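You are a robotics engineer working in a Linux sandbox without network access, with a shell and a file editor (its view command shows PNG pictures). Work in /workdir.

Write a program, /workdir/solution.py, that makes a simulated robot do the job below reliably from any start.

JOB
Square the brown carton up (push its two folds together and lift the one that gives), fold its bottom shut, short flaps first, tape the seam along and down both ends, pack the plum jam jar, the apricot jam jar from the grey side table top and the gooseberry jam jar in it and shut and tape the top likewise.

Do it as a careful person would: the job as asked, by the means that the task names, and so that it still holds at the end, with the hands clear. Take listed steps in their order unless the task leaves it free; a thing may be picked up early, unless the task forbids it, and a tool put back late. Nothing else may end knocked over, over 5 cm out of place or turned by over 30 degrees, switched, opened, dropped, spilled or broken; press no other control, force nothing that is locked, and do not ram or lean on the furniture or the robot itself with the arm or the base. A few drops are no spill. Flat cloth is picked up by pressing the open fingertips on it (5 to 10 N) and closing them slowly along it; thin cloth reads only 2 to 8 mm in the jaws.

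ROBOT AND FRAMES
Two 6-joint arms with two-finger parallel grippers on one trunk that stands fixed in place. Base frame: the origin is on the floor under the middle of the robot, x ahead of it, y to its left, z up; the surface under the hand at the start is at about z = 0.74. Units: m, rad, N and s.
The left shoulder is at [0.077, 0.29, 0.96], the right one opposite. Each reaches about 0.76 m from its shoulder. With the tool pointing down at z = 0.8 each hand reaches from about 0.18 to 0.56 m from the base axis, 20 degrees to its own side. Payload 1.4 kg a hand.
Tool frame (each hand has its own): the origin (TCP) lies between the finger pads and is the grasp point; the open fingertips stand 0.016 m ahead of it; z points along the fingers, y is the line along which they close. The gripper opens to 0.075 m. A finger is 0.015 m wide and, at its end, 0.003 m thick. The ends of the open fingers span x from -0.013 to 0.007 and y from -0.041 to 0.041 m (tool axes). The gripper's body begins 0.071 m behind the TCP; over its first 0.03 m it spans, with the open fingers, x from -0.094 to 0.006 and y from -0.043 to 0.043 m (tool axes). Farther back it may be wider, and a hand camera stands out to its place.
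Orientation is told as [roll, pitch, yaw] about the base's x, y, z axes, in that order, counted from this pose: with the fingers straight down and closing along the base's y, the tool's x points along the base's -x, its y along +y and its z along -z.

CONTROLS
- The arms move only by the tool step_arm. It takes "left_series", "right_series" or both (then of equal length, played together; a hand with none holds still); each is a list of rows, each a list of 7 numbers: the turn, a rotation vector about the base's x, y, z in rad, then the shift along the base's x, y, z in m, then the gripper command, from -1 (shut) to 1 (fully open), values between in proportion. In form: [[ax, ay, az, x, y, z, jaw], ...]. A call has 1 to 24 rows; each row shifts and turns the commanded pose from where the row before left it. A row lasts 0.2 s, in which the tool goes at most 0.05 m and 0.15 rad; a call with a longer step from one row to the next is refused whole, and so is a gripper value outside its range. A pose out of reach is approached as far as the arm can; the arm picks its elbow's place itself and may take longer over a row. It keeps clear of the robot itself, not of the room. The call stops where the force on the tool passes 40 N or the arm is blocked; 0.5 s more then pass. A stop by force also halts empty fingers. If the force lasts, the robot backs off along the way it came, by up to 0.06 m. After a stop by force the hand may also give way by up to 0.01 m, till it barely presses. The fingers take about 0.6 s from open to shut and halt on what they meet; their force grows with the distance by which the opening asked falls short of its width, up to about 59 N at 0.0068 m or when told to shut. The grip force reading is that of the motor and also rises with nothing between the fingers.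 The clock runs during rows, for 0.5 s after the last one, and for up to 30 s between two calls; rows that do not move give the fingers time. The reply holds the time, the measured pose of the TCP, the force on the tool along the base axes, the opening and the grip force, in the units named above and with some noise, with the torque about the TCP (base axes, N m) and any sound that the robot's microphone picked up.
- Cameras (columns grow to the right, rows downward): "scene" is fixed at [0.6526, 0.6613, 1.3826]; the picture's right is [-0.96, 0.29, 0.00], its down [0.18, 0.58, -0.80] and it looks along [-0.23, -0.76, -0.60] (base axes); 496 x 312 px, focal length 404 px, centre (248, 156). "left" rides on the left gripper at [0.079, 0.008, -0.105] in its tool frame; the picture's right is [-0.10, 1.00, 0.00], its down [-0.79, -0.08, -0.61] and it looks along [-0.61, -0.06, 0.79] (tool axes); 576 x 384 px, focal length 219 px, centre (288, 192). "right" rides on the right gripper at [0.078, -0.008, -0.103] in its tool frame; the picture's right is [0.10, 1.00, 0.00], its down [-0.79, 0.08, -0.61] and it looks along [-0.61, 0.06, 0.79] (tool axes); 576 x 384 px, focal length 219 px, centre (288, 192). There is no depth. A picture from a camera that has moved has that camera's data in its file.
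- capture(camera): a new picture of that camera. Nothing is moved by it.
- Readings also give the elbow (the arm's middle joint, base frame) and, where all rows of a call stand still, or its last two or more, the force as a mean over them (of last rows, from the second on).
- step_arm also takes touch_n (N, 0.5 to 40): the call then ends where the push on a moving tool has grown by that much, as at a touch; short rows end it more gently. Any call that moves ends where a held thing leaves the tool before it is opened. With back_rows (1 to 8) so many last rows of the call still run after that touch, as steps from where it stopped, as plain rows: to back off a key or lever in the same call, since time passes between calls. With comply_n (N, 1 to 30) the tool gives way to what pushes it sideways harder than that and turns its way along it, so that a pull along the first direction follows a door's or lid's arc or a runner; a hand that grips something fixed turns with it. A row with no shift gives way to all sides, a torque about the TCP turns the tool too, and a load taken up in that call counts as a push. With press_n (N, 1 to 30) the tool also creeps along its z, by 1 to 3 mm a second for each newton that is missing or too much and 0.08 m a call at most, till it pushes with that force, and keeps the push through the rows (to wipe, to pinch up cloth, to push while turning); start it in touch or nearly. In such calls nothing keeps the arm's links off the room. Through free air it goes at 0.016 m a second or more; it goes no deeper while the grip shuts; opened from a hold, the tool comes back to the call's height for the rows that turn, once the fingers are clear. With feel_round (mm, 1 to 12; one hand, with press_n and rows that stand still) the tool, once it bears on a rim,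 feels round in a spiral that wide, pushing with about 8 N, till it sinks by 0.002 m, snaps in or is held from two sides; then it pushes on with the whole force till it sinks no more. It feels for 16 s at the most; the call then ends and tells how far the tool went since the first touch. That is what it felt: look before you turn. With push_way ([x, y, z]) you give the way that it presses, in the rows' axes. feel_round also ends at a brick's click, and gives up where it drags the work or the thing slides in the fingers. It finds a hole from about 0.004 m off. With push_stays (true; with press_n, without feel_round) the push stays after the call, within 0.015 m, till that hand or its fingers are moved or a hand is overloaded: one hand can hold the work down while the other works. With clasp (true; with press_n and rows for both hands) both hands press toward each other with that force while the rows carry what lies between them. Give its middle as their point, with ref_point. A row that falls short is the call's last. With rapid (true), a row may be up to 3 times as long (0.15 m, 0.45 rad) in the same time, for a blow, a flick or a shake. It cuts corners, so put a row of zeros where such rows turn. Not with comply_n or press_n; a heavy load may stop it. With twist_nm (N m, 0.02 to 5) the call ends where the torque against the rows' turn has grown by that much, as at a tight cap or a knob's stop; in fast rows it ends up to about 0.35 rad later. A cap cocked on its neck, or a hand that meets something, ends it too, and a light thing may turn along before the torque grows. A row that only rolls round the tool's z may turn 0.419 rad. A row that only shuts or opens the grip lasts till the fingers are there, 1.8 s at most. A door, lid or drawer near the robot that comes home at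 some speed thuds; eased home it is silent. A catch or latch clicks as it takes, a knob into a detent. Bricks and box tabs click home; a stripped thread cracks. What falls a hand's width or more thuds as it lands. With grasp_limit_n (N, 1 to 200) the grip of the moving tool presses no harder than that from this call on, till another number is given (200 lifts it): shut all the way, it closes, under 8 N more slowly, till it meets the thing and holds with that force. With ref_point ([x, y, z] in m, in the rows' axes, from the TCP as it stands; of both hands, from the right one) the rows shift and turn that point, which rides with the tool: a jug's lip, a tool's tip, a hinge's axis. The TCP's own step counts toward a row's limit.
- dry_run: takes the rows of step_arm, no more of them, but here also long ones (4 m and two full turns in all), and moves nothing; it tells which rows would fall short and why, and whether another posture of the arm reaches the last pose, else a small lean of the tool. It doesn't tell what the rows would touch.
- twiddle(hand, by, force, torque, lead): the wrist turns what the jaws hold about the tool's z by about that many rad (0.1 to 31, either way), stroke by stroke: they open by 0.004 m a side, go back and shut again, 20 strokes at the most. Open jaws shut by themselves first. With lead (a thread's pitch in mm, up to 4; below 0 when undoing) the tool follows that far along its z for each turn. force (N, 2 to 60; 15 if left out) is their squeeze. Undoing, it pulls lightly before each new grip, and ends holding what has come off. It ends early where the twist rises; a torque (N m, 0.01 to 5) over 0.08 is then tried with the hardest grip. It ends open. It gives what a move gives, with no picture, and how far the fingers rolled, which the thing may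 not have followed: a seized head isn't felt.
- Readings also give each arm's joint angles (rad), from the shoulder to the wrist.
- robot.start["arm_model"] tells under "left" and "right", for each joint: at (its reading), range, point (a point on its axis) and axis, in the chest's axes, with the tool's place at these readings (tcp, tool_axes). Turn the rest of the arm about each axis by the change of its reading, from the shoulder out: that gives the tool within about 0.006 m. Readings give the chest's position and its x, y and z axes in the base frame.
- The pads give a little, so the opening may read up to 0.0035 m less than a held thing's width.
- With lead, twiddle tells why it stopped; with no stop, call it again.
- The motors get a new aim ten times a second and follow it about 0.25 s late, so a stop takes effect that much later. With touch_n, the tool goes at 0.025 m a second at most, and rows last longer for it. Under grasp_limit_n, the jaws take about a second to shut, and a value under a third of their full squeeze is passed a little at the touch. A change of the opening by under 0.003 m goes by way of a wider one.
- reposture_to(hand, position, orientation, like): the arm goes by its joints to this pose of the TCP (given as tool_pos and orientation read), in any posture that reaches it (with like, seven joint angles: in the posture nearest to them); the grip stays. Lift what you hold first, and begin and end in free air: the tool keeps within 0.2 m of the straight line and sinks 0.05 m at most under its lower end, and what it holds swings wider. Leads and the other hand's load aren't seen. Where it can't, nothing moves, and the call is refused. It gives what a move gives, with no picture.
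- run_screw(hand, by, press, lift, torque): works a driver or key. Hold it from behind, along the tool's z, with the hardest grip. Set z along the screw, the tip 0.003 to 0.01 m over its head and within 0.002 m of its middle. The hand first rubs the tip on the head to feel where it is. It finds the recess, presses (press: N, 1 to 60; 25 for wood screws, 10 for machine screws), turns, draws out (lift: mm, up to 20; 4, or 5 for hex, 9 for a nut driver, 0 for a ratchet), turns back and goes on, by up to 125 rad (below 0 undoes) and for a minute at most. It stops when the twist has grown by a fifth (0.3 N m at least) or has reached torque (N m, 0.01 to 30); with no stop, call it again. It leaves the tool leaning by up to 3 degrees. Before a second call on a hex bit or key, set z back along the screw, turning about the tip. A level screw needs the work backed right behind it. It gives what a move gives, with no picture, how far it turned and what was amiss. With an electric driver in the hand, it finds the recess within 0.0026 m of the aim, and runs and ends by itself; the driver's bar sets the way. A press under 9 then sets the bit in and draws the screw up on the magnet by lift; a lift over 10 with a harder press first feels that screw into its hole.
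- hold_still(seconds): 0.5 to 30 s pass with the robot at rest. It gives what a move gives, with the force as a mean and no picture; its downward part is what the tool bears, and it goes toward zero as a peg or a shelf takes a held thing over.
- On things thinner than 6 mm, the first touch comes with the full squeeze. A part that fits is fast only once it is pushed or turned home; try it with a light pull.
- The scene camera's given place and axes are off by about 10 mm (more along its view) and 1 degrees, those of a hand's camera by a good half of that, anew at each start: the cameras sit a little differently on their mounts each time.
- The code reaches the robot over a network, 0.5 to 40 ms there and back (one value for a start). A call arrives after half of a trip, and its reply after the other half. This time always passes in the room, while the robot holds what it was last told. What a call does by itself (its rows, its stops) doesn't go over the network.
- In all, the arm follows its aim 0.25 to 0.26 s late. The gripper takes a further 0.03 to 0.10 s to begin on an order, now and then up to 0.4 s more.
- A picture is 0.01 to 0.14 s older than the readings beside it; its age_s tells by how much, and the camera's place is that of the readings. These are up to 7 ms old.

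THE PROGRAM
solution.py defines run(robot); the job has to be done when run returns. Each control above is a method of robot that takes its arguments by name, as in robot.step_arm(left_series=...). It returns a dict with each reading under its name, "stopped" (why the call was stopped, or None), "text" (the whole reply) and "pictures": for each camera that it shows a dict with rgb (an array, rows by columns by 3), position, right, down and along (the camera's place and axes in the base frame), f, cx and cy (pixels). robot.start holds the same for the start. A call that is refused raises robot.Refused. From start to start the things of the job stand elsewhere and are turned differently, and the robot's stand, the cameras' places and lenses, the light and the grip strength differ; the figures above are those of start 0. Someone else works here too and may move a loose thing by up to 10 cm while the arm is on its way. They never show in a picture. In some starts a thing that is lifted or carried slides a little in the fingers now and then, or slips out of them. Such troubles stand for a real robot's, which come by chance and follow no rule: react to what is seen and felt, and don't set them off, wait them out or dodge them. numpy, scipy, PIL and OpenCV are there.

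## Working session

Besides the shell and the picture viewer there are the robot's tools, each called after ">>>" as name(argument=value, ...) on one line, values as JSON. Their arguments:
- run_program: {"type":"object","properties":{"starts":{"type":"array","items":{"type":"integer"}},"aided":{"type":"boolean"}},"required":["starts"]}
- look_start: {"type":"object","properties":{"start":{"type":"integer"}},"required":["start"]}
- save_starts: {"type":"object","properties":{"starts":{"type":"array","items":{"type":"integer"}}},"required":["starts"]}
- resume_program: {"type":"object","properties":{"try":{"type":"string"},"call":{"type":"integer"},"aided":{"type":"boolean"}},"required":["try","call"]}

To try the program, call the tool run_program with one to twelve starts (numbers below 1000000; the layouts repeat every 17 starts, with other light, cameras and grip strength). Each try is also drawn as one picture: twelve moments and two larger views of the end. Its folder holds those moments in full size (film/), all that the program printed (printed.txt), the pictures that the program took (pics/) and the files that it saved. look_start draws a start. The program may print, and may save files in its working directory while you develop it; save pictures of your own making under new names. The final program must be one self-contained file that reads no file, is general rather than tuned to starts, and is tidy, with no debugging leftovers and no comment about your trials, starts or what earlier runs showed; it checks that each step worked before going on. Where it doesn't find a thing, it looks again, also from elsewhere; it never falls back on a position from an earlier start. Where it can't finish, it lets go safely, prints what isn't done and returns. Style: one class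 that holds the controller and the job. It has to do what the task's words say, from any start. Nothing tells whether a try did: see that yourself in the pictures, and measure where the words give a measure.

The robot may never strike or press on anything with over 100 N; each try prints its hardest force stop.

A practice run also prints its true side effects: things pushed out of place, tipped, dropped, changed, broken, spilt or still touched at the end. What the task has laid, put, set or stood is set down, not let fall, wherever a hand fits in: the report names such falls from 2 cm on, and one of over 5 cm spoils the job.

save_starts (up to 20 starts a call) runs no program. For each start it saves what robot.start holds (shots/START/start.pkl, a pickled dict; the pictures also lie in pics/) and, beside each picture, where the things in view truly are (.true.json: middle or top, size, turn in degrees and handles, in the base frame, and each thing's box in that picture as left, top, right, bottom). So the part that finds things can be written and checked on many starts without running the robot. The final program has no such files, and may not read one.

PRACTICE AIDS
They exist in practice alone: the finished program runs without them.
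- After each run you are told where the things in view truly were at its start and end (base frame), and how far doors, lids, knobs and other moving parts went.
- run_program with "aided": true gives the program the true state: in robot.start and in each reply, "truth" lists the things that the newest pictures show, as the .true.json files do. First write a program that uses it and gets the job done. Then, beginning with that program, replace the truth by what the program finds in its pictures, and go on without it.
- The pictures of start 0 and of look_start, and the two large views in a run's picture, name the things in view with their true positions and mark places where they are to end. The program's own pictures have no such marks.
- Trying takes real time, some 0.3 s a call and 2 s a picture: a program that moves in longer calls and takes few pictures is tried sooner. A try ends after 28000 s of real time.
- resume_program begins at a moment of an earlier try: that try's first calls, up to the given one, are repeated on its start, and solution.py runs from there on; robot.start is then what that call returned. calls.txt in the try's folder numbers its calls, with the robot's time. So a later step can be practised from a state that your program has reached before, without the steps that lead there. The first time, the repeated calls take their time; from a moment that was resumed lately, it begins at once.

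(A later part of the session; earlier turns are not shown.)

```bash
cd /workdir; cat src/a_geometry.py src/b_things.py
```

```text
import re
from itertools import product

import cv2
import numpy as np
from scipy.ndimage import map_coordinates
from scipy.optimize import least_squares
from scipy.spatial.transform import Rotation

TABLE = 0.74
X, Y, UP = np.eye(3)
HANDS = ('left', 'right')
SIDE = {'left': -1.0, 'right': 1.0}
OTHER = {'left': 'right', 'right': 'left'}


def vec(*values):
    return np.array(values, float)


def unit(v):
    v = np.asarray(v, float)
    return v / (np.linalg.norm(v, axis=-1, keepdims=True) + 1e-12)


def turn(vector):
    return Rotation.from_rotvec(np.reshape(vector, (-1, 3))).as_matrix().reshape(np.shape(vector) + (3,))


def rotvec(R):
    return Rotation.from_matrix(R).as_rotvec()


def heading(angle):
    return vec(np.cos(angle), np.sin(angle), 0)


def bearing(v):
    return np.arctan2(v[..., 1], v[..., 0])


def spin(R, v):
    """Apply one or many rotations to one or many vectors."""
    return np.einsum('...ij,...j->...i', R, v)


def frame(z, x=None, y=None):
    """Axes with the given z and with x or y as near as can be to the given one."""
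    z = unit(z)
    if x is None:
        x = np.cross(y, z)
    x = unit(x - z * np.sum(x * z, -1, keepdims=True))
    return np.stack(np.broadcast_arrays(x, np.cross(z, x), z), -1)


def leaning(azimuth, tilt, roll):
    """Tool axes for fingers that lean by tilt from straight down toward azimuth."""
    azimuth, tilt, roll = (a[..., None] for a in np.broadcast_arrays(azimuth, tilt, roll))
    e = np.cos(azimuth) * X + np.sin(azimuth) * Y
    z, x = e * np.sin(tilt) - UP * np.cos(tilt), -e * np.cos(tilt) - UP * np.sin(tilt)
    return frame(z, x=x * np.cos(roll) + np.cross(z, x) * np.sin(roll))


def grid(*axes):
    return [a.ravel() for a in np.meshgrid(*axes, indexing='ij')]


# ---------------------------------------------------------------- the arms

UPPER, FORE, BEND, KNUCKLE = 0.264, 0.25224, 0.24017, 0.0739
WRIST_TO_TCP = vec(0.044, 0, 0.1663)
LIMITS = np.array([[-2.583, 3.019], [-1.536, 2.059], [0.035, 3.054],
                   [-1.536, 1.536], [0.035, 3.107], [-2.059, 2.059]])
STIFFNESS = vec(80, 80, 80, 10, 10, 10)
FRICTION = vec(0.003, 0.006, 0.004, 0.005, 0.004, 0.004)
TIP = vec(-0.003, 0, 0.016)
PADS_APART = 0.026


def jaw_for(width):
    return width / 0.0375 - 1


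def shoulder(hand):
    return vec(0.06, -0.3 * SIDE[hand], 0.96)


def chain(hand, q):
    """TCP, tool axes, a point on each joint's axis and the axes, for any number of postures."""
    side = SIDE[hand]
    a = [q[..., i, None] for i in range(6)]
    out = np.cos(side * a[0]) * X + np.sin(side * a[0]) * Y
    across = np.cos(side * a[0]) * Y - np.sin(side * a[0]) * X
    fore, pitch = a[1] + a[2] - BEND, a[1] + a[2] + a[3] - np.pi / 2
    ahead = np.cos(pitch) * out - np.sin(pitch) * UP
    under = -np.sin(pitch) * out - np.cos(pitch) * UP
    root = shoulder(hand) + 0.02 * out
    elbow = root + UPPER * (np.sin(a[1]) * out + np.cos(a[1]) * UP)
    knuckle = elbow + FORE * (np.sin(fore) * out + np.cos(fore) * UP)
    wrist = knuckle + KNUCKLE * ahead
    z = np.sin(a[4]) * ahead + side * np.cos(a[4]) * across
    beside = np.sin(a[4]) * across - side * np.cos(a[4]) * ahead
    c, s = np.cos(side * a[5]), np.sin(side * a[5])
    R = np.stack([c * under + s * beside, c * beside - s * under, z], -1)
    points = np.stack([root - 0.02 * out, root, elbow, knuckle, wrist, wrist], -2)
    axes = np.stack([side * UP + 0 * out, across, across, across, side * under, side * z], -2)
    return wrist + R @ WRIST_TO_TCP, R, points, axes


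def solve_arm(hand, p, R):
    """Joint angles for any number of tool poses; an elbow bent too little marks one out of reach."""
    side = SIDE[hand]
    w = p - R @ WRIST_TO_TCP - shoulder(hand)
    yaw = np.arctan2(w[..., 1], w[..., 0])
    c, s = np.cos(yaw)[..., None], np.sin(yaw)[..., None]
    out, across = c * X + s * Y, c * Y - s * X
    x, z = R[..., 0], R[..., 2]
    pitch = np.arctan2(-z[..., 2] + 0 * yaw, np.sum(z * out, -1))
    under = -np.sin(pitch)[..., None] * out - np.cos(pitch)[..., None] * UP
    roll = np.arctan2(np.sum(np.cross(under, x) * z, -1), np.sum(under * x, -1))
    r = np.hypot(w[..., 0], w[..., 1]) - 0.02 - KNUCKLE * np.cos(pitch)
    height = w[..., 2] + KNUCKLE * np.sin(pitch)
    bend = np.arccos(np.clip((r * r + height ** 2 - UPPER ** 2 - FORE ** 2) / (2 * UPPER * FORE), -1, 1))
    lean = np.arctan2(r, height) - np.arctan2(FORE * np.sin(bend), UPPER + FORE * np.cos(bend))
    swing = np.arccos(np.clip(side * np.sum(z * across, -1), -1, 1))
    return np.stack([side * yaw, lean, bend + BEND, pitch + np.pi / 2 - lean - bend - BEND, swing, side * roll], -1)


def joint_margin(q):
    """How far (rad) a posture is from the joints' ends and from a stretched elbow."""
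    return np.minimum(np.minimum(q - LIMITS[:, 0], LIMITS[:, 1] - q).min(-1), q[..., 2] - BEND - 0.22)


def eased(hand, p, R, by=0.25):
    """Upright tool axes tilted away from the shoulder, which the wrist needs when the hand is high."""
    return turn(by * R[..., 2, 2:] ** 4 * unit(np.cross(p - shoulder(hand), UP))) @ R


def joint_torque(hand, q, force, point):
    """Torques with which the joints exert a force at a point given in tool axes."""
    p, R, points, axes = chain(hand, q)
    lever = (p + spin(R, point))[..., None, :] - points
    return np.sum(np.cross(axes, lever) * np.asarray(force)[..., None, :], -1)


def weight_torque(hand, q):
    """Torques with which the joints bear the arm's own weight."""
    p, R, points, axes = chain(hand, q)
    middles = [(points[..., i, :] + points[..., i + 1, :]) / 2 for i in (1, 2, 3, 4)] + [p + R @ vec(-0.035, 0, -0.1)]
    torque = np.zeros(q.shape)
    for i, (mass, middle) in enumerate(zip((1.2, 0.9, 0.45, 0.4, 0.6), middles)):
        lever = middle[..., None, :] - points[..., :i + 2, :]
        torque[..., :i + 2] += 9.81 * mass * np.cross(axes[..., :i + 2, :], lever)[..., 2]
    return torque


# An arm's errors: joint zeros, camera shift and turn, give under weight, base shift and turn, focal length.
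ERROR_MEAN = np.r_[np.zeros(12), 0.001, 0.0015, 0.009, 0.0, np.zeros(7)]
ERROR_SPREAD = np.r_[[0.04] * 6, [0.007] * 3, [0.01] * 3, 0.001, 0.002, 0.006, 0.015, [0.005] * 3, [0.01] * 3, 0.01]


def true_pose(hand, q, errors):
    """Where the tool truly is when the joints read q."""
    p, R = chain(hand, q + errors[:6] - np.r_[0, errors[12:16], 0] * weight_torque(hand, q))[:2]
    base = turn(errors[19:22])
    return shoulder(hand) + errors[16:19] + (p - shoulder(hand)) @ base.T, base @ R


def readings_for(hand, p, R, errors):
    """What the joints read when the tool truly is at p, R."""
    base = turn(errors[19:22])
    q = solve_arm(hand, shoulder(hand) + (p - shoulder(hand) - errors[16:19]) @ base, base.T @ R) - errors[:6]
    return q + np.r_[0, errors[12:16], 0] * weight_torque(hand, q)


def hand_balls(hand, width):
    """Balls (x, y, z, radius in tool axes) that fill the hand, all but its fingertips."""
    balls = []
    for s in (-1, 1):
        for x, z, r in ((-0.001, -0.02, 0.005), (-0.018, -0.02, 0.005), (-0.002, -0.04, 0.007), (-0.004, -0.06, 0.01),
                        (-0.033, -0.048, 0.009), (-0.058, -0.064, 0.009), (-0.082, -0.07, 0.009)):
            balls.append((x, s * (width / 2 + r), z, r))
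        for x in (-0.005, -0.044, -0.083):
            balls.append((x, s * max(0.034, width / 2 + 0.012), -0.086, 0.013))
    balls += [(x, 0, -0.086, 0.014) for x in (-0.005, -0.083)]
    balls += [(-0.044, 0, z, 0.032) for z in (-0.105, -0.135, -0.166)]
    balls += [(0.079, -0.008 * SIDE[hand], -0.104, 0.02), (0.045, 0, -0.12, 0.01), (0.01, 0, -0.125, 0.01)]
    return np.array(balls)


def box_distance(P, low, high):
    d = np.maximum(low - P, P - high)
    return np.linalg.norm(np.maximum(d, 0), axis=-1) + np.minimum(d.max(-1), 0)


def post_distance(P, middle, radius, top):
    d = np.stack([np.linalg.norm(P[..., :2] - middle[:2], axis=-1) - radius, P[..., 2] - top], -1)
    return np.linalg.norm(np.maximum(d, 0), axis=-1) + np.minimum(d.max(-1), 0)


def trunk_distance(P):
    """Distance from the robot's beam, mast and shoulders, with some to spare."""
    parts = [box_distance(P, vec(-0.06, -0.415, 0.82), vec(0.165, 0.415, 0.86)), box_distance(P, vec(-0.2, -0.12, 0.8), vec(0.03, 0.12, 1.6))]
    return np.minimum.reduce(parts + [post_distance(P, shoulder(h), 0.06, 1.0) for h in HANDS]) - 0.015


# ---------------------------------------------------------------- the carton

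LONG, SHORT, DEEP, CARD, FLAP = 0.2, 0.14, 0.096, 0.004, 0.07
FLAT = np.radians(2)
WALLS = ('front', 'left', 'back', 'right')


def carton_panels(opening, flaps=None):
    """Panels by name as (origin, axes, low, high), in the frame of the front wall's outer face:
    x along the wall, y toward the top flaps, z into the carton. Flaps are named by wall and end."""
    rise = SHORT * vec(-np.cos(opening), 0, np.sin(opening))
    corners = [vec(-LONG / 2, 0, CARD), vec(LONG / 2, 0, CARD)]
    corners += [corners[1] + rise, corners[0] + rise]
    panels = {}
    for i, wall in enumerate(WALLS):
        a, b = corners[i], corners[(i + 1) % 4]
        along, half = unit(b - a), np.linalg.norm(b - a) / 2
        inward = vec(-along[2], 0, along[0])
        panels[wall] = ((a + b) / 2, np.column_stack([along, Y, inward]),
                        vec(-half, -DEEP / 2, -CARD), vec(half, DEEP / 2, 0))
        crease, inset = (DEEP / 2 - CARD, 0.004) if i % 2 else (DEEP / 2, 0.003)
        for end, s in (('bottom', -1), ('top', 1)):
            angle = np.asarray((flaps or {}).get((wall, end), 0.0))[..., None]
            out = s * Y * np.cos(angle) + inward * np.sin(angle)
            face = inward * np.cos(angle) - s * Y * np.sin(angle)
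            panels[wall, end] = ((a + b) / 2 + s * crease * Y - inward * CARD / 2, np.stack([along + 0 * out, out, face], -1),
                                 vec(inset - half, 0, -CARD / 2), vec(half - inset, FLAP, CARD / 2))
    return panels


def flat_marks():
    """Points on the rim and the slots of the flat carton's upper layer, with the outward direction at each."""
    def top(u):
        return 2 * CARD + min(LONG / 2 - u, SHORT) * FLAT
    edges = [((-0.24, -0.044), (-0.24, 0.044), -X, False), ((0.1, -0.042), (0.1, 0.042), X, False)]
    for s in (-1, 1):
        edges += [((-0.235, s * 0.118), (-0.045, s * 0.118), s * Y, False),
                  ((-0.237, s * 0.052), (-0.237, s * 0.116), -X, False),
                  ((0.096, s * 0.052), (0.096, s * 0.11), X, False),
                  ((-0.043, s * 0.052), (-0.043, s * 0.116), X, True),
                  ((-0.036, s * 0.052), (-0.036, s * 0.11), -X, True)]
    marks = [((u, v, top(u)), outward, slot) for a, b, outward, slot in edges
             for u, v in np.linspace(a, b, int(np.linalg.norm(np.subtract(a, b)) / 0.005))]
    return [np.array(column) for column in zip(*marks)]


# ---------------------------------------------------------------- the tape gun

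# The gun's axes: x from the handle to the nose, y toward the roll, z up as it lies.
ROLL, ROLLER, ROLLER_RADIUS = vec(0.035, 0.007, 0), vec(0.142, -0.05, 0), 0.012
GUN_BALLS = np.array([(*(ROLL + 0.028 * heading(a)), 0.031) for a in np.arange(6) * np.pi / 3]
                     + [(*(ROLLER + z * UP), 0.014) for z in (-0.016, 0.016)] + [(0.11, -0.04, 0, 0.026)]
                     + [(x, -0.018, 0, 0.019) for x in (-0.138, -0.11, -0.08, -0.05)])
GUN_GRIP, GUN_IN_TOOL = vec(-0.042, -0.018, -0.006), np.diag([1.0, -1, -1])


def gun_distance(Q):
    return np.minimum.reduce([post_distance(Q, ROLL, 0.055, 0.029), box_distance(Q, vec(-0.153, -0.03, -0.03), vec(0, -0.006, 0.019)),
                              box_distance(Q, vec(0.08, -0.062, -0.03), vec(0.154, -0.02, 0.027))])


# ---------------------------------------------------------------- the leaflet

# Its axes: x along its foot, y away from the robot, z up, from the middle of its foot.
LEAFLET_WIDTH, LEAFLET_RISE = 0.42, vec(0, 0.161, 0.265)


def leaflet_distance(Q):
    """Distance from the leaflet with its stand, and from the wall behind."""
    board = np.maximum.reduce([np.abs(Q[..., 0]) - LEAFLET_WIDTH / 2, Q[..., 2] - LEAFLET_RISE[2], Q @ unit(np.cross(X, LEAFLET_RISE))])
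    return np.minimum(board, 0.2 - Q[..., 1])


# ---------------------------------------------------------------- the jars

JARS = ('plum', 'apricot', 'gooseberry')
JAR_RADIUS, JAR_HEIGHT = 0.0255, 0.062

# Ways to hold a jar: the lean of the fingers, the height of the grip and how far it is short of the middle.
HOLDS = ((0.0, 0.045, 0), (0.4, 0.043, 0), (0.7, 0.04, 0), (0.9, 0.04, 0), (1.05, 0.045, 0.002), (1.15, 0.055, 0.005))

# Places in the carton, in the order of packing: along the seam, across it, and the way the hand's camera points.
# They leave one end free, so that its flap can be folded deep.
SLOTS = ((0.068, 0.014, 0.0), (0.0, 0.014, 0.0), (0.041, -0.04, np.pi / 2))


# ---------------------------------------------------------------- pictures

def project(view, P):
    d = (P - view['place']) @ view['axes']
    return d[..., :2] / np.maximum(d[..., 2:], 1e-3) * view['f'] + view['centre']


def rays(view, pixels):
    d = (np.asarray(pixels, float) - view['centre']) / view['f']
    return np.concatenate([d, np.ones(d.shape[:-1] + (1,))], -1) @ view['axes'].T


def onto_level(view, pixels, height):
    d = rays(view, pixels)
    return view['place'] + d * (height - view['place'][2]) / np.minimum(d[..., 2:], -1e-6)


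def sample(image, pixels):
    return map_coordinates(image, [pixels[..., 1] - 0.5, pixels[..., 0] - 0.5], order=1, mode='nearest')


def in_sight(view, pixels, border=4):
    """Which pixels lie in the picture and are not covered by the camera's own hand."""
    u, v = pixels[..., 0], pixels[..., 1]
    rows, columns = view['rgb'].shape[:2]
    seen = (u > border) & (u < columns - border) & (v > border) & (v < rows - border)
    if view['name'] in HANDS:
        spread = np.abs(u - 288) - view['width'] * 750
        seen &= ~((v > 148) & (spread < np.minimum(12 + (v - 148) * 0.85, 115))
                  & ((spread > -14 - (v - 148) * 0.1) | (v > 240)))
    return seen


def edge_normals(view, P, along, outward):
    """Pixels of points on edges, and the unit normals there that point the outward way."""
    pixels = project(view, P)
    normals = unit(project(view, P + 1e-3 * along) - pixels)[:, ::-1] * (-1, 1)
    return pixels, normals * np.sign(np.sum((project(view, P + 1e-3 * outward) - pixels) * normals, 1))[:, None]


def steepest_drop(image, pixels, normals, reach):
    """Where along each normal the image falls most within reach, and by how much."""
    steps = np.arange(-reach - 1.25, reach + 1.26, 0.25)
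    profile = sample(image, pixels[:, None] + steps[:, None] * normals[:, None])
    drop = profile[:, :-8] - profile[:, 8:]
    i, k = np.arange(len(drop)), drop[:, 1:-1].argmax(1) + 1
    bend = np.maximum(2 * drop[i, k] - drop[i, k + 1] - drop[i, k - 1], 1e-6)
    shift = steps[k + 4] + np.clip(0.125 * (drop[i, k + 1] - drop[i, k - 1]) / bend, -0.2, 0.2)
    return pixels + shift[:, None] * normals, drop[i, k]


def softened(residuals, scale):
    """Residuals whose squares grow only slowly beyond scale, so that strays count little."""
    return np.sign(residuals) * np.sqrt(np.log1p((residuals / scale) ** 2))


def fingertip_pixels(views):
    """The two open fingertips, from pictures in which only the background changes."""
    grey = np.percentile([v['rgb'][125:215, 190:386].astype(np.float32).mean(2) for v in views], 70, axis=0)
    grey = cv2.resize(grey, None, fx=8, fy=8, interpolation=cv2.INTER_CUBIC)
    tips = []
    for left in (0, 98):
        part = grey[:, left * 8:(left + 98) * 8]
        level = (np.percentile(part[-100:], 20) + np.median(part[:160])) / 2
        for _ in range(2):
            labels = cv2.connectedComponents((part < level).astype(np.uint8))[1]
            if not labels[-1].any():
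                return None
            rows, columns = np.nonzero(labels == np.bincount(labels[-1][labels[-1] > 0]).argmax())
            row = rows.min()
            column = columns[rows < row + 16].mean()
            if row < 40 or not 30 < column < 750:
                return None
            c = int(column)
            level = (np.percentile(part[row + 30:row + 70, c - 20:c + 20], 10)
                     + np.median(part[row - 40:row - 16, c - 30:c + 30])) / 2
        tips.append((190 + left + (column + 0.5) / 8, 125 + row / 8))
    return np.array(tips)
```

```bash
cd /workdir; cat src/c_motion.py
```

```text
class Unfinished(Exception):
    """A step of the job could not be done."""


class Slipped(Unfinished):
    """A thing is not where the hand had it or went for it."""


class CartonPacker:
    """Squares, tapes, packs and shuts the carton with two soft arms, their cameras and a tape gun."""

    def __init__(self, robot):
        self.robot = robot
        self.reply = robot.start
        self.random = np.random.default_rng(0)
        self.errors = {h: ERROR_MEAN.copy() for h in HANDS}
        self.sent = {h: self.read_pose(h) for h in HANDS}
        self.aim = {h: self.joints(h) for h in HANDS}
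        self.jaw = {h: 1.0 for h in HANDS}
        self.slack = {h: np.zeros(6) for h in HANDS}
        self.trim = {h: np.zeros(6) for h in HANDS}
        self.push = {h: np.zeros(3) for h in HANDS}
        self.held = {h: None for h in HANDS}
        self.mount = {}
        for h in HANDS:
            (p, R), view = self.read_pose(h), self.raw_view(robot.start, h)
            self.mount[h] = R.T @ (view['place'] - p), R.T @ view['axes']
        self.obstacles, self.gun, self.jars, self.strip, self.station = {}, None, {}, None, None
        self.origin, self.axes, self.opening, self.flaps = None, None, FLAT, {}

    # ------------------------------------------------------------ readings

    def read_pose(self, hand):
        R = Rotation.from_euler('xyz', self.reply[hand + '_orientation']).as_matrix() @ np.diag([-1.0, 1, -1])
        return np.array(self.reply[hand + '_tool_pos'], float), R

    def joints(self, hand):
        return solve_arm(hand, *self.read_pose(hand))

    def pose(self, hand):
        return true_pose(hand, self.joints(hand), self.errors[hand])

    def aimed(self, hand):
        return true_pose(hand, self.aim[hand], self.errors[hand])

    def posture(self, hand, p, R):
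        return readings_for(hand, p, R, self.errors[hand])

    def width(self, hand):
        return self.reply[hand + '_width']

    def working_point(self, hand):
        return (self.held[hand] or {}).get('point', TIP)

    def load_torque(self, hand, q):
        held = self.held[hand]
        return joint_torque(hand, q, held['weight'] * UP, held['middle']) if held else np.zeros(6)

    def exerted(self, hand, point=None):
        """The force that the hand exerts at a point, from how far its joints give."""
        q, point = self.joints(hand), self.working_point(hand) if point is None else point
        give = solve_arm(hand, *self.sent[hand]) - q - self.slack[hand] * FRICTION - self.load_torque(hand, q) / STIFFNESS
        levers = np.array([joint_torque(hand, q, axis, point) for axis in np.eye(3)]).T
        noise = STIFFNESS * FRICTION
        return np.linalg.lstsq(levers / noise[:, None], give * STIFFNESS / noise, rcond=None)[0]

    # ------------------------------------------------------------ moving

    def command(self, hand, q, push):
        """The pose to ask for so that the soft joints come to q, given friction, load and push."""
        torque = joint_torque(hand, q, push, self.working_point(hand)) + self.load_torque(hand, q)
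        q, give = q + self.slack[hand] * FRICTION + self.trim[hand], torque / STIFFNESS
        p, R = chain(hand, np.array([q, q + give]))[:2]
        q = q + give / max(1, np.linalg.norm(p[1] - p[0]) / 0.092, np.linalg.norm(rotvec(R[1] @ R[0].T)) / 0.3)
        return chain(hand, np.clip(q, LIMITS[:, 0] + 0.002, LIMITS[:, 1] - 0.002))[:2]

    def play(self, tracks, jaws=None, pushes=None):
        """Take the hands through postures, one a row, while their pushes change evenly to the given ones."""
        start, goals, count = dict(self.push), {h: [] for h in HANDS}, max(map(len, tracks.values()))
        self.jaw.update(jaws or {})
        self.push.update(pushes or {})
        for h in HANDS:
            for i, q in enumerate(tracks.get(h, [self.aim[h]] * count)):
                step, self.aim[h] = q - self.aim[h], q
                self.slack[h] = np.clip(self.slack[h] + step / 0.002, -1, 1)
                self.trim[h] = self.trim[h] * np.exp(-np.abs(step) / 0.15)
                goals[h].append(self.command(h, q, start[h] + (self.push[h] - start[h]) * (i + 1) / count))
        try:
            self.send(goals)
        except Unfinished:
            for h in tracks:
                self.aim[h], self.slack[h], self.trim[h], self.push[h] = self.joints(h), np.zeros(6), np.zeros(6), np.zeros(3)
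            raise

    def send(self, goals):
        """Ask for the poses in turn. A flap that slips from between open fingers stops a call, but not the move."""
        while goals['left']:
            rows, steps = {h: [] for h in HANDS}, 0
            while len(rows['left']) < 24 and steps < len(goals['left']):
                legs = {h: (rotvec(goals[h][steps][1] @ self.sent[h][1].T), goals[h][steps][0] - self.sent[h][0]) for h in HANDS}
                parts = int(max(max(np.linalg.norm(a) / 0.148, np.linalg.norm(d) / 0.049) for a, d in legs.values())) + 1
                for h, (a, d) in legs.items():
                    rows[h].append([float(x) for x in (*a / parts, *d / parts, self.jaw[h])])
                    self.sent[h] = self.sent[h][0] + d / parts, turn(a / parts) @ self.sent[h][1]
                steps += parts == 1
            self.reply = self.robot.step_arm(left_series=rows['left'], right_series=rows['right'])
            why = self.reply['stopped'] or ('out of reach' if 'out of reach' in self.reply['text'] else None)
            if why:
                self.sent = {h: self.read_pose(h) for h in HANDS}
                slipped = re.search(r'row (\d+) \((\w+) hand\): the held thing left', why)
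                if not slipped or self.held[slipped[2]]:
                    raise (Slipped if slipped else Unfinished)(f'a move was cut short: {why}')
                steps = min(steps, int(slipped[1])) - 1
            goals = {h: poses[max(steps, 0):] for h, poses in goals.items()}

    def go(self, step=0.02, swing=0.1, jaws=None, pushes=None, rest=0, **paths):
        """Move one hand or both along straight pieces through their lists of poses (p, R)."""
        tracks = {h: [] for h in paths}
        now = {h: self.aimed(h) for h in paths}
        for poses in zip(*paths.values()):
            legs = {h: (p - now[h][0], rotvec(R @ now[h][1].T)) for h, (p, R) in zip(paths, poses)}
            count = int(max(max(np.linalg.norm(d) / step, np.linalg.norm(a) / swing) for d, a in legs.values())) + 1
            share = np.arange(1, count + 1)[:, None] / count
            for (h, (d, a)), pose in zip(legs.items(), poses):
                tracks[h] += list(self.posture(h, now[h][0] + share * d, turn(share * a) @ now[h][1]))
                now[h] = pose
        for h, track in tracks.items():
            if joint_margin(np.array(track)).min() < -0.05:
                raise Unfinished(f'the {h} arm does not reach that far')
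            track += track[-1:] * rest
        self.play(tracks, jaws, pushes)

    def shift(self, hand, by, **options):
        p, R = self.aimed(hand)
        self.go(**{hand: [(p + by, R)]}, **options)

    def stay(self, rows=1, jaws=None, pushes=None):
        hands = list({**(jaws or {}), **(pushes or {})}) or HANDS
        self.play({h: [self.aim[h]] * rows for h in hands}, jaws, pushes)

    def settle(self, *hands, within=0.001, tries=4):
        """Work off what the joints' friction leaves of the way."""
        for _ in range(tries):
            late = [h for h in hands if np.linalg.norm(self.pose(h)[0] - self.aimed(h)[0]) > within]
            if not late:
                return
            for h in late:
                miss = self.aim[h] - self.joints(h)
                way = np.where(np.abs(miss) > 0.001, np.sign(miss), 0)
                onward = way * self.slack[h] > 0.9
                self.trim[h] = np.clip(self.trim[h] + np.where(onward, miss, 0.3 * miss), -0.05, 0.05)
                self.slack[h] = np.where(way == 0, self.slack[h], way)
            self.play({h: [self.aim[h]] for h in late})

    # ------------------------------------------------------------ keeping clear

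    def balls(self, hand, q, width=None):
        """Centres and radii of balls round the forearm, the hand and what it holds."""
        width = self.width(hand) if width is None else width
        p, R = true_pose(hand, q, self.errors[hand])
        points = chain(hand, q + self.errors[hand][:6])[2]
        shape = hand_balls(hand, width)
        shape = np.vstack([[(-0.003, s * (width / 2 + 0.002), 0.007, 0.009) for s in (-1, 1)], shape])
        if self.held[hand]:
            shape = np.vstack([shape, self.held[hand]['balls']])
        elbow, knuckle, wrist = (points[..., i, None, :] for i in (2, 3, 4))
        arm = [elbow + np.linspace(0, 1, 6)[:, None] * (knuckle - elbow), (knuckle + wrist) / 2]
        centres = np.concatenate([p[..., None, :] + shape[:, :3] @ np.swapaxes(R, -1, -2)] + arm, -2)
        return centres, np.r_[shape[:, 3], [0.04] * 6, 0.045]

    def carton_distance(self, P):
        Q = (P - self.origin) @ self.axes
        return np.minimum.reduce([box_distance((Q - origin) @ axes, low, high)
                                  for origin, axes, low, high in carton_panels(self.opening, self.flaps).values()])

    def gaps(self, hand, q, width=None, ignore=(), other=None, tips=True):
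        """The free room round the arm at each posture, by obstacle."""
        P, radii = self.balls(hand, q, width)
        if not tips:
            P, radii = P[..., 2:, :], radii[2:]
        room = {'table': P[..., 2] - TABLE, 'trunk': trunk_distance(P)}
        room.update({name: distance(P) for name, distance in self.obstacles.items() if name not in ignore})
        if self.origin is not None and 'carton' not in ignore:
            room['carton'] = self.carton_distance(P)
        if 'arm' not in ignore:
            centres, sizes = self.balls(OTHER[hand], self.aim[OTHER[hand]] if other is None else other)
            square = np.sum(P * P, -1)[..., None] - 2 * P @ np.swapaxes(centres, -1, -2) + np.sum(centres ** 2, -1)[..., None, :]
            sizes = sizes + 0.025 * (sizes > 0.039)
            room['arm'] = (np.sqrt(np.maximum(square, 0)) - sizes).min(-1) - 0.008 - 0.025 * (radii > 0.039)
        return {name: (distance - radii).min(-1) for name, distance in room.items()}

    def room(self, hand, q, **options):
        return np.minimum.reduce(list(self.gaps(hand, q, **options).values()))

    def route(self, hand, goal, width, ignore=()):
        """Postures that lead to the goal through free air, or None. Two trees of ways grow till they meet."""
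        start = self.aim[hand]
        ends = self.gaps(hand, np.array([start, goal]), width, ignore)

        def advance(a, b, wanted):
            q = np.linspace(a, b, int(np.abs(b - a).max() / 0.04) + 2)
            near = [np.abs(q - end).max(1) * 2 * wanted - 0.002 for end in (start, goal)]
            free = np.all([gap >= np.minimum(wanted, np.minimum(ends[name][0] + near[0], ends[name][1] + near[1]))
                           for name, gap in self.gaps(hand, q, width, ignore).items()], 0)
            return b if free.all() else q[max(free.argmin() - 2, 0)]

        def grow(tree, target, wanted):
            way = min(tree, key=lambda way: np.abs(way[-1] - target).max())
            reached = advance(way[-1], target, wanted)
            if np.abs(reached - way[-1]).max() > 0.05:
                tree.append(way + [reached])
            return way + [reached]

        def shorten(way, wanted):
            way = way[:1] + [q for a, b in zip(way, way[1:]) for q in np.linspace(a, b, int(np.abs(b - a).max() / 0.2) + 2)[1:]]
            stops = [0]
            while stops[-1] < len(way) - 1:
                stops.append(next(k for k in range(len(way) - 1, stops[-1], -1)
                                  if k == stops[-1] + 1 or advance(way[stops[-1]], way[k], wanted) is way[k]))
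            return [way[k] for k in stops]

        trees, target = [[[start]], [[goal]]], start
        for attempt in range(900):
            side, wanted, spread = attempt % 2, 0.025 if attempt < 200 else 0.012, self.random.uniform(0.1, 0.7)
            if attempt:
                base = trees[side][self.random.integers(len(trees[side]))][-1]
                target = base + self.random.uniform(0, 0.5) * ((goal, start)[side] - base)
                p = true_pose(hand, target, self.errors[hand])[0] + spread * (self.random.normal(size=3) * 0.12 + 0.2 * UP)
                target = self.posture(hand, p, true_pose(hand, target + 0.4 * spread * self.random.normal(size=6), self.errors[hand])[1])
                if joint_margin(target) < 0.03 or p[2] > 1.1:
                    continue
            out = grow(trees[side], target, wanted)
            back = grow(trees[1 - side], out[-1], wanted)
            if back[-1] is out[-1]:
                way = (out + back[-2::-1])[::1 - 2 * side]
                for _ in range(4 if attempt else 0):
                    way = shorten(way, wanted)[::-1]
                return way[1:]
        return None

    def travel(self, hand, p, R, jaw=None, ignore=()):
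        """Bring a hand to a pose through free air."""
        jaw = self.jaw[hand] if jaw is None else jaw
        width = self.width(hand) if self.held[hand] else max(self.width(hand), (jaw + 1) * 0.0375)
        stops = self.route(hand, self.posture(hand, p, R), width, ignore)
        if stops is None:
            raise Unfinished(f'the {hand} arm finds no free way')
        track, pace = [], 0.07 if self.held[hand] else 0.1
        for a, b in zip([self.aim[hand]] + stops, stops):
            track += list(np.linspace(a, b, int(np.abs(b - a).max() / pace) + 2)[1:])
        if len(track) > 2:
            track[-1:] = [0.35 * track[-2] + 0.65 * track[-1], 0.1 * track[-2] + 0.9 * track[-1], track[-1]]
        self.play({hand: track}, {hand: jaw})

    def best(self, hand, p, R, cost, width=0.0, enough=0.02, **options):
        """Of candidates (rows), each a series of poses (columns), the one with most reach and room at least cost:
        its score and its number, which is None if there is none."""
        q = self.posture(hand, p, np.broadcast_to(R, p.shape + (3,)))
        margin = joint_margin(q).min(1)
        score = 2 * np.minimum(margin, 0.3) - cost
        order = [i for i in np.argsort(-score) if margin[i] > 0.03]
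        best = (-np.inf, None)
        for first in range(0, len(order), 100):
            batch = np.array(order[first:first + 100])
            if score[batch[0]] + 1 < best[0]:
                break
            room = self.room(hand, q[batch], width=width, **options).min(1)
            total = np.where(room > 0, score[batch] + np.minimum(room / enough, 1), -np.inf)
            best = max(best, (total.max(), batch[total.argmax()]), key=lambda b: b[0])
        return best

    def choose(self, what, *candidates, **options):
        i = self.best(*candidates, **options)[1]
        if i is None:
            raise Unfinished(f'{what} is out of reach')
        return i

    def park(self, hand):
        self.travel(hand, vec(0.27, -0.42 * SIDE[hand], 0.99), frame(-UP, x=-X))

    # ------------------------------------------------------------ looking

    @staticmethod
    def raw_view(reply, name):
        picture = reply['pictures'][name]
        left, _, right = np.linalg.svd(np.column_stack([picture[k] for k in ('right', 'down', 'along')]))
        return {'name': name, 'rgb': np.asarray(picture['rgb']), 'place': np.array(picture['position'], float),
                'axes': left @ right, 'f': picture['f'], 'centre': vec(picture['cx'], picture['cy'])}

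    def placed(self, view, errors):
        """The view with its camera where it truly is, given its arm's errors."""
        p, R = true_pose(view['name'], view['q'], errors)
        place, axes = self.mount[view['name']]
        return {**view, 'place': p + R @ (place + errors[6:9]), 'axes': R @ turn(errors[9:12]) @ axes,
                'f': view['lens'] * (1 + errors[22])}

    def look(self, name):
        if name in HANDS:
            self.play({name: [self.aim[name]]})
        view = self.raw_view(self.robot.capture(camera=name), name)
        colour = cv2.GaussianBlur(view['rgb'].astype(np.float32), (0, 0), 0.5)
        view.update(warm=colour[..., 0] - colour[..., 2], grey=colour.mean(2))
        if name not in HANDS:
            return view
        place, axes = self.mount[name]
        R = view['axes'] @ axes.T
        view.update(q=solve_arm(name, view['place'] - R @ place, R), width=self.width(name), lens=view['f'])
        return self.placed(view, self.errors[name])

    def viewpoints(self, hand, target, distances, count=3000, steep=0.5):
        """Tool poses, in reach and in free air, from which the hand's camera has the target in its clear half."""
        draw = self.random.uniform
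        R = leaning(draw(-np.pi, np.pi, count), 1.4 * np.sqrt(draw(0, 1, count)), draw(-np.pi, np.pi, count))
        sight = spin(R, unit(np.stack([draw(-0.35, -0.15, count), draw(-0.3, 0.3, count), np.ones(count)], 1)))
        p = target - sight * draw(*distances, count)[:, None] - R @ self.mount[hand][0]
        q = self.posture(hand, p, R)
        good = np.nonzero((joint_margin(q) > 0.12) & (sight[:, 2] < -steep))[0][:count // 12]
        good = good[self.room(hand, q[good], width=0.075) > 0.03]
        return p[good], R[good], q[good]

    def flat_edges(self, view, origin, axes, reach):
        """Marks of the flat carton that show in a view: their numbers, where they show and their normals."""
        points, outward, slot = flat_marks()
        pixels, normals = edge_normals(view, origin + points @ axes.T, np.cross(UP, outward) @ axes.T, outward @ axes.T)
        found, drop = steepest_drop(view['warm'], pixels, normals, reach)
        inside, outside = sample(view['warm'], found - 2 * normals), sample(view['grey'], found + 3.5 * normals)
        good = in_sight(view, pixels) & (drop > 0.12 * inside) & (inside > 35) & np.where(slot, reach < 4, outside > 70)
        return np.nonzero(good)[0], (found - 0.55 * normals)[good], normals[good]

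    def calibrate(self, views, reaches=(24, 12, 6, 3, 2)):
        """Fit both arms' errors and the flat carton's place to views of the carton and of the fingertips."""
        points = flat_marks()[0]
        tips = {h: fingertip_pixels([v for v in views if v['name'] == h]) for h in HANDS}
        apexes = np.array([(0.006, -0.0391, 0.016), (0.006, 0.0391, 0.016)])
        mean, spread = np.r_[ERROR_MEAN, ERROR_MEAN, 0, 0, 0], np.r_[ERROR_SPREAD, ERROR_SPREAD, 0.03, 0.03, 0.1]

        def unpack(z):
            x = mean + z * spread
            return {'left': x[:23], 'right': x[23:46]}, self.origin + np.r_[x[46:48], 0], turn(x[48] * UP) @ self.axes

        def misses(z, marks):
            errors, origin, axes = unpack(z)
            return [np.sum((project(self.placed(v, errors[v['name']]), origin + points[i] @ axes.T) - at) * n, 1)
                    for v, (i, at, n) in zip(views, marks)]

        def residuals(z, marks, scale):
            errors, parts = unpack(z)[0], [z, 0.35 * softened(np.concatenate(misses(z, marks)), scale)]
            for h in HANDS:
                view = self.placed(next(v for v in views if v['name'] == h), errors[h])
                p, R = true_pose(h, view['q'], errors[h])
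                if tips[h] is not None:
                    parts.append((project(view, p + apexes @ R.T) - tips[h]).ravel() / 0.3)
            return np.concatenate(parts)

        z = np.zeros(len(mean))
        for reach in reaches:
            errors, origin, axes = unpack(z)
            marks = [self.flat_edges(self.placed(v, errors[v['name']]), origin, axes, reach) for v in views]
            z = least_squares(residuals, z, args=(marks, max(0.5, reach / 6)), max_nfev=6).x
        agreeing = [np.sum(np.abs(m) < 1) for m in misses(z, marks)]
        self.errors, self.origin, self.axes = unpack(z)
        return agreeing

    def survey(self, hand, count):
        """Views of the flat carton from postures as unlike as can be."""
        p, R, q = self.viewpoints(hand, self.origin - 0.07 * self.axes[:, 0], (0.22, 0.36), count=6000)
        taken = [self.aim[hand]]
        for _ in range(count):
            taken.append(q[np.linalg.norm((q[:, None] - taken) * (2, 2, 2, 1.5, 1.5, 0.7), axis=2).min(1).argmax()])
        views = []
        for goal in sorted(taken[1:], key=lambda g: g[5]):
            self.travel(hand, *true_pose(hand, goal, self.errors[hand]), jaw=1.0)
            views.append(self.look(hand))
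        return views

    def refit_flat(self, views, reaches=(20, 10, 5, 3, 2)):
        """Fit the flat carton's place to new views. Returns how many marks agree."""
        points = flat_marks()[0]

        def placed(x):
            return self.origin + np.r_[x[:2], 0], turn(x[2] * UP) @ self.axes

        def misses(x, marks):
            origin, axes = placed(x)
            return np.concatenate([np.sum((project(v, origin + points[i] @ axes.T) - at) * n, 1)
                                   for v, (i, at, n) in zip(views, marks)])

        x = np.zeros(3)
        for reach in reaches:
            marks = [self.flat_edges(v, *placed(x), reach) for v in views]
            x = least_squares(lambda x: np.r_[softened(misses(x, marks), max(0.7, reach / 5)), x / (0.03, 0.03, 0.2)],
                              x, x_scale=(1, 1, 6)).x
        agreeing = np.sum(np.abs(misses(x, marks)) < 1.5)
        self.origin, self.axes = placed(x)
        return agreeing

    def look_at(self, hand, target, distances=(0.2, 0.3), steep=0.6):
        """A view of a target from the handiest place."""
        p, R, q = self.viewpoints(hand, target, distances, steep=steep)
        i = np.linalg.norm(q - self.aim[hand], axis=1).argmin()
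        self.travel(hand, p[i], R[i])
        return self.look(hand)

    def drag(self, what, point, by, angle, force, width):
        """Slide a thing and turn it about a point on its top, under two fingertips."""
        R = leaning(*grid(np.arange(-np.pi, np.pi, 0.15), (0.0, 0.25, 0.5), [0.0]))
        share = vec(0, 0, 0.5, 1, 1)[:, None]
        turns = turn(share * angle * UP) @ R[:, None]
        p = point + share * by + vec(0.035, 0, 0, 0, 0.035)[:, None] * UP - turns @ TIP
        plans = {h: self.best(h, p, turns, 3 * (1 + R[:, 2, 2]), width, tips=False, ignore=[what, 'arm']) for h in HANDS}
        hand = max(plans, key=lambda h: plans[h][0])
        if plans[hand][1] is None:
            raise Unfinished(f'the {what} is out of reach')
        path = list(zip(p[plans[hand][1]], turns[plans[hand][1]])); print('drag',what,hand,f(by,3),'%.2f'%angle,'score %.2f'%plans[hand][0])
        self.park(OTHER[hand])
        self.travel(hand, *path[0], jaw=jaw_for(width))
        self.go(**{hand: path[1:2]}, step=0.006)
        self.stay(2, pushes={hand: -force * UP}); self.show(hand)
        self.stay(2, pushes={hand: force * (0.4 * unit(by) - UP)})
        self.go(**{hand: path[2:4]}, step=0.006, swing=0.04, rest=1); self.show(hand)
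        self.stay(2, pushes={hand: np.zeros(3)})
        self.go(**{hand: path[4:]}, step=0.012)
```

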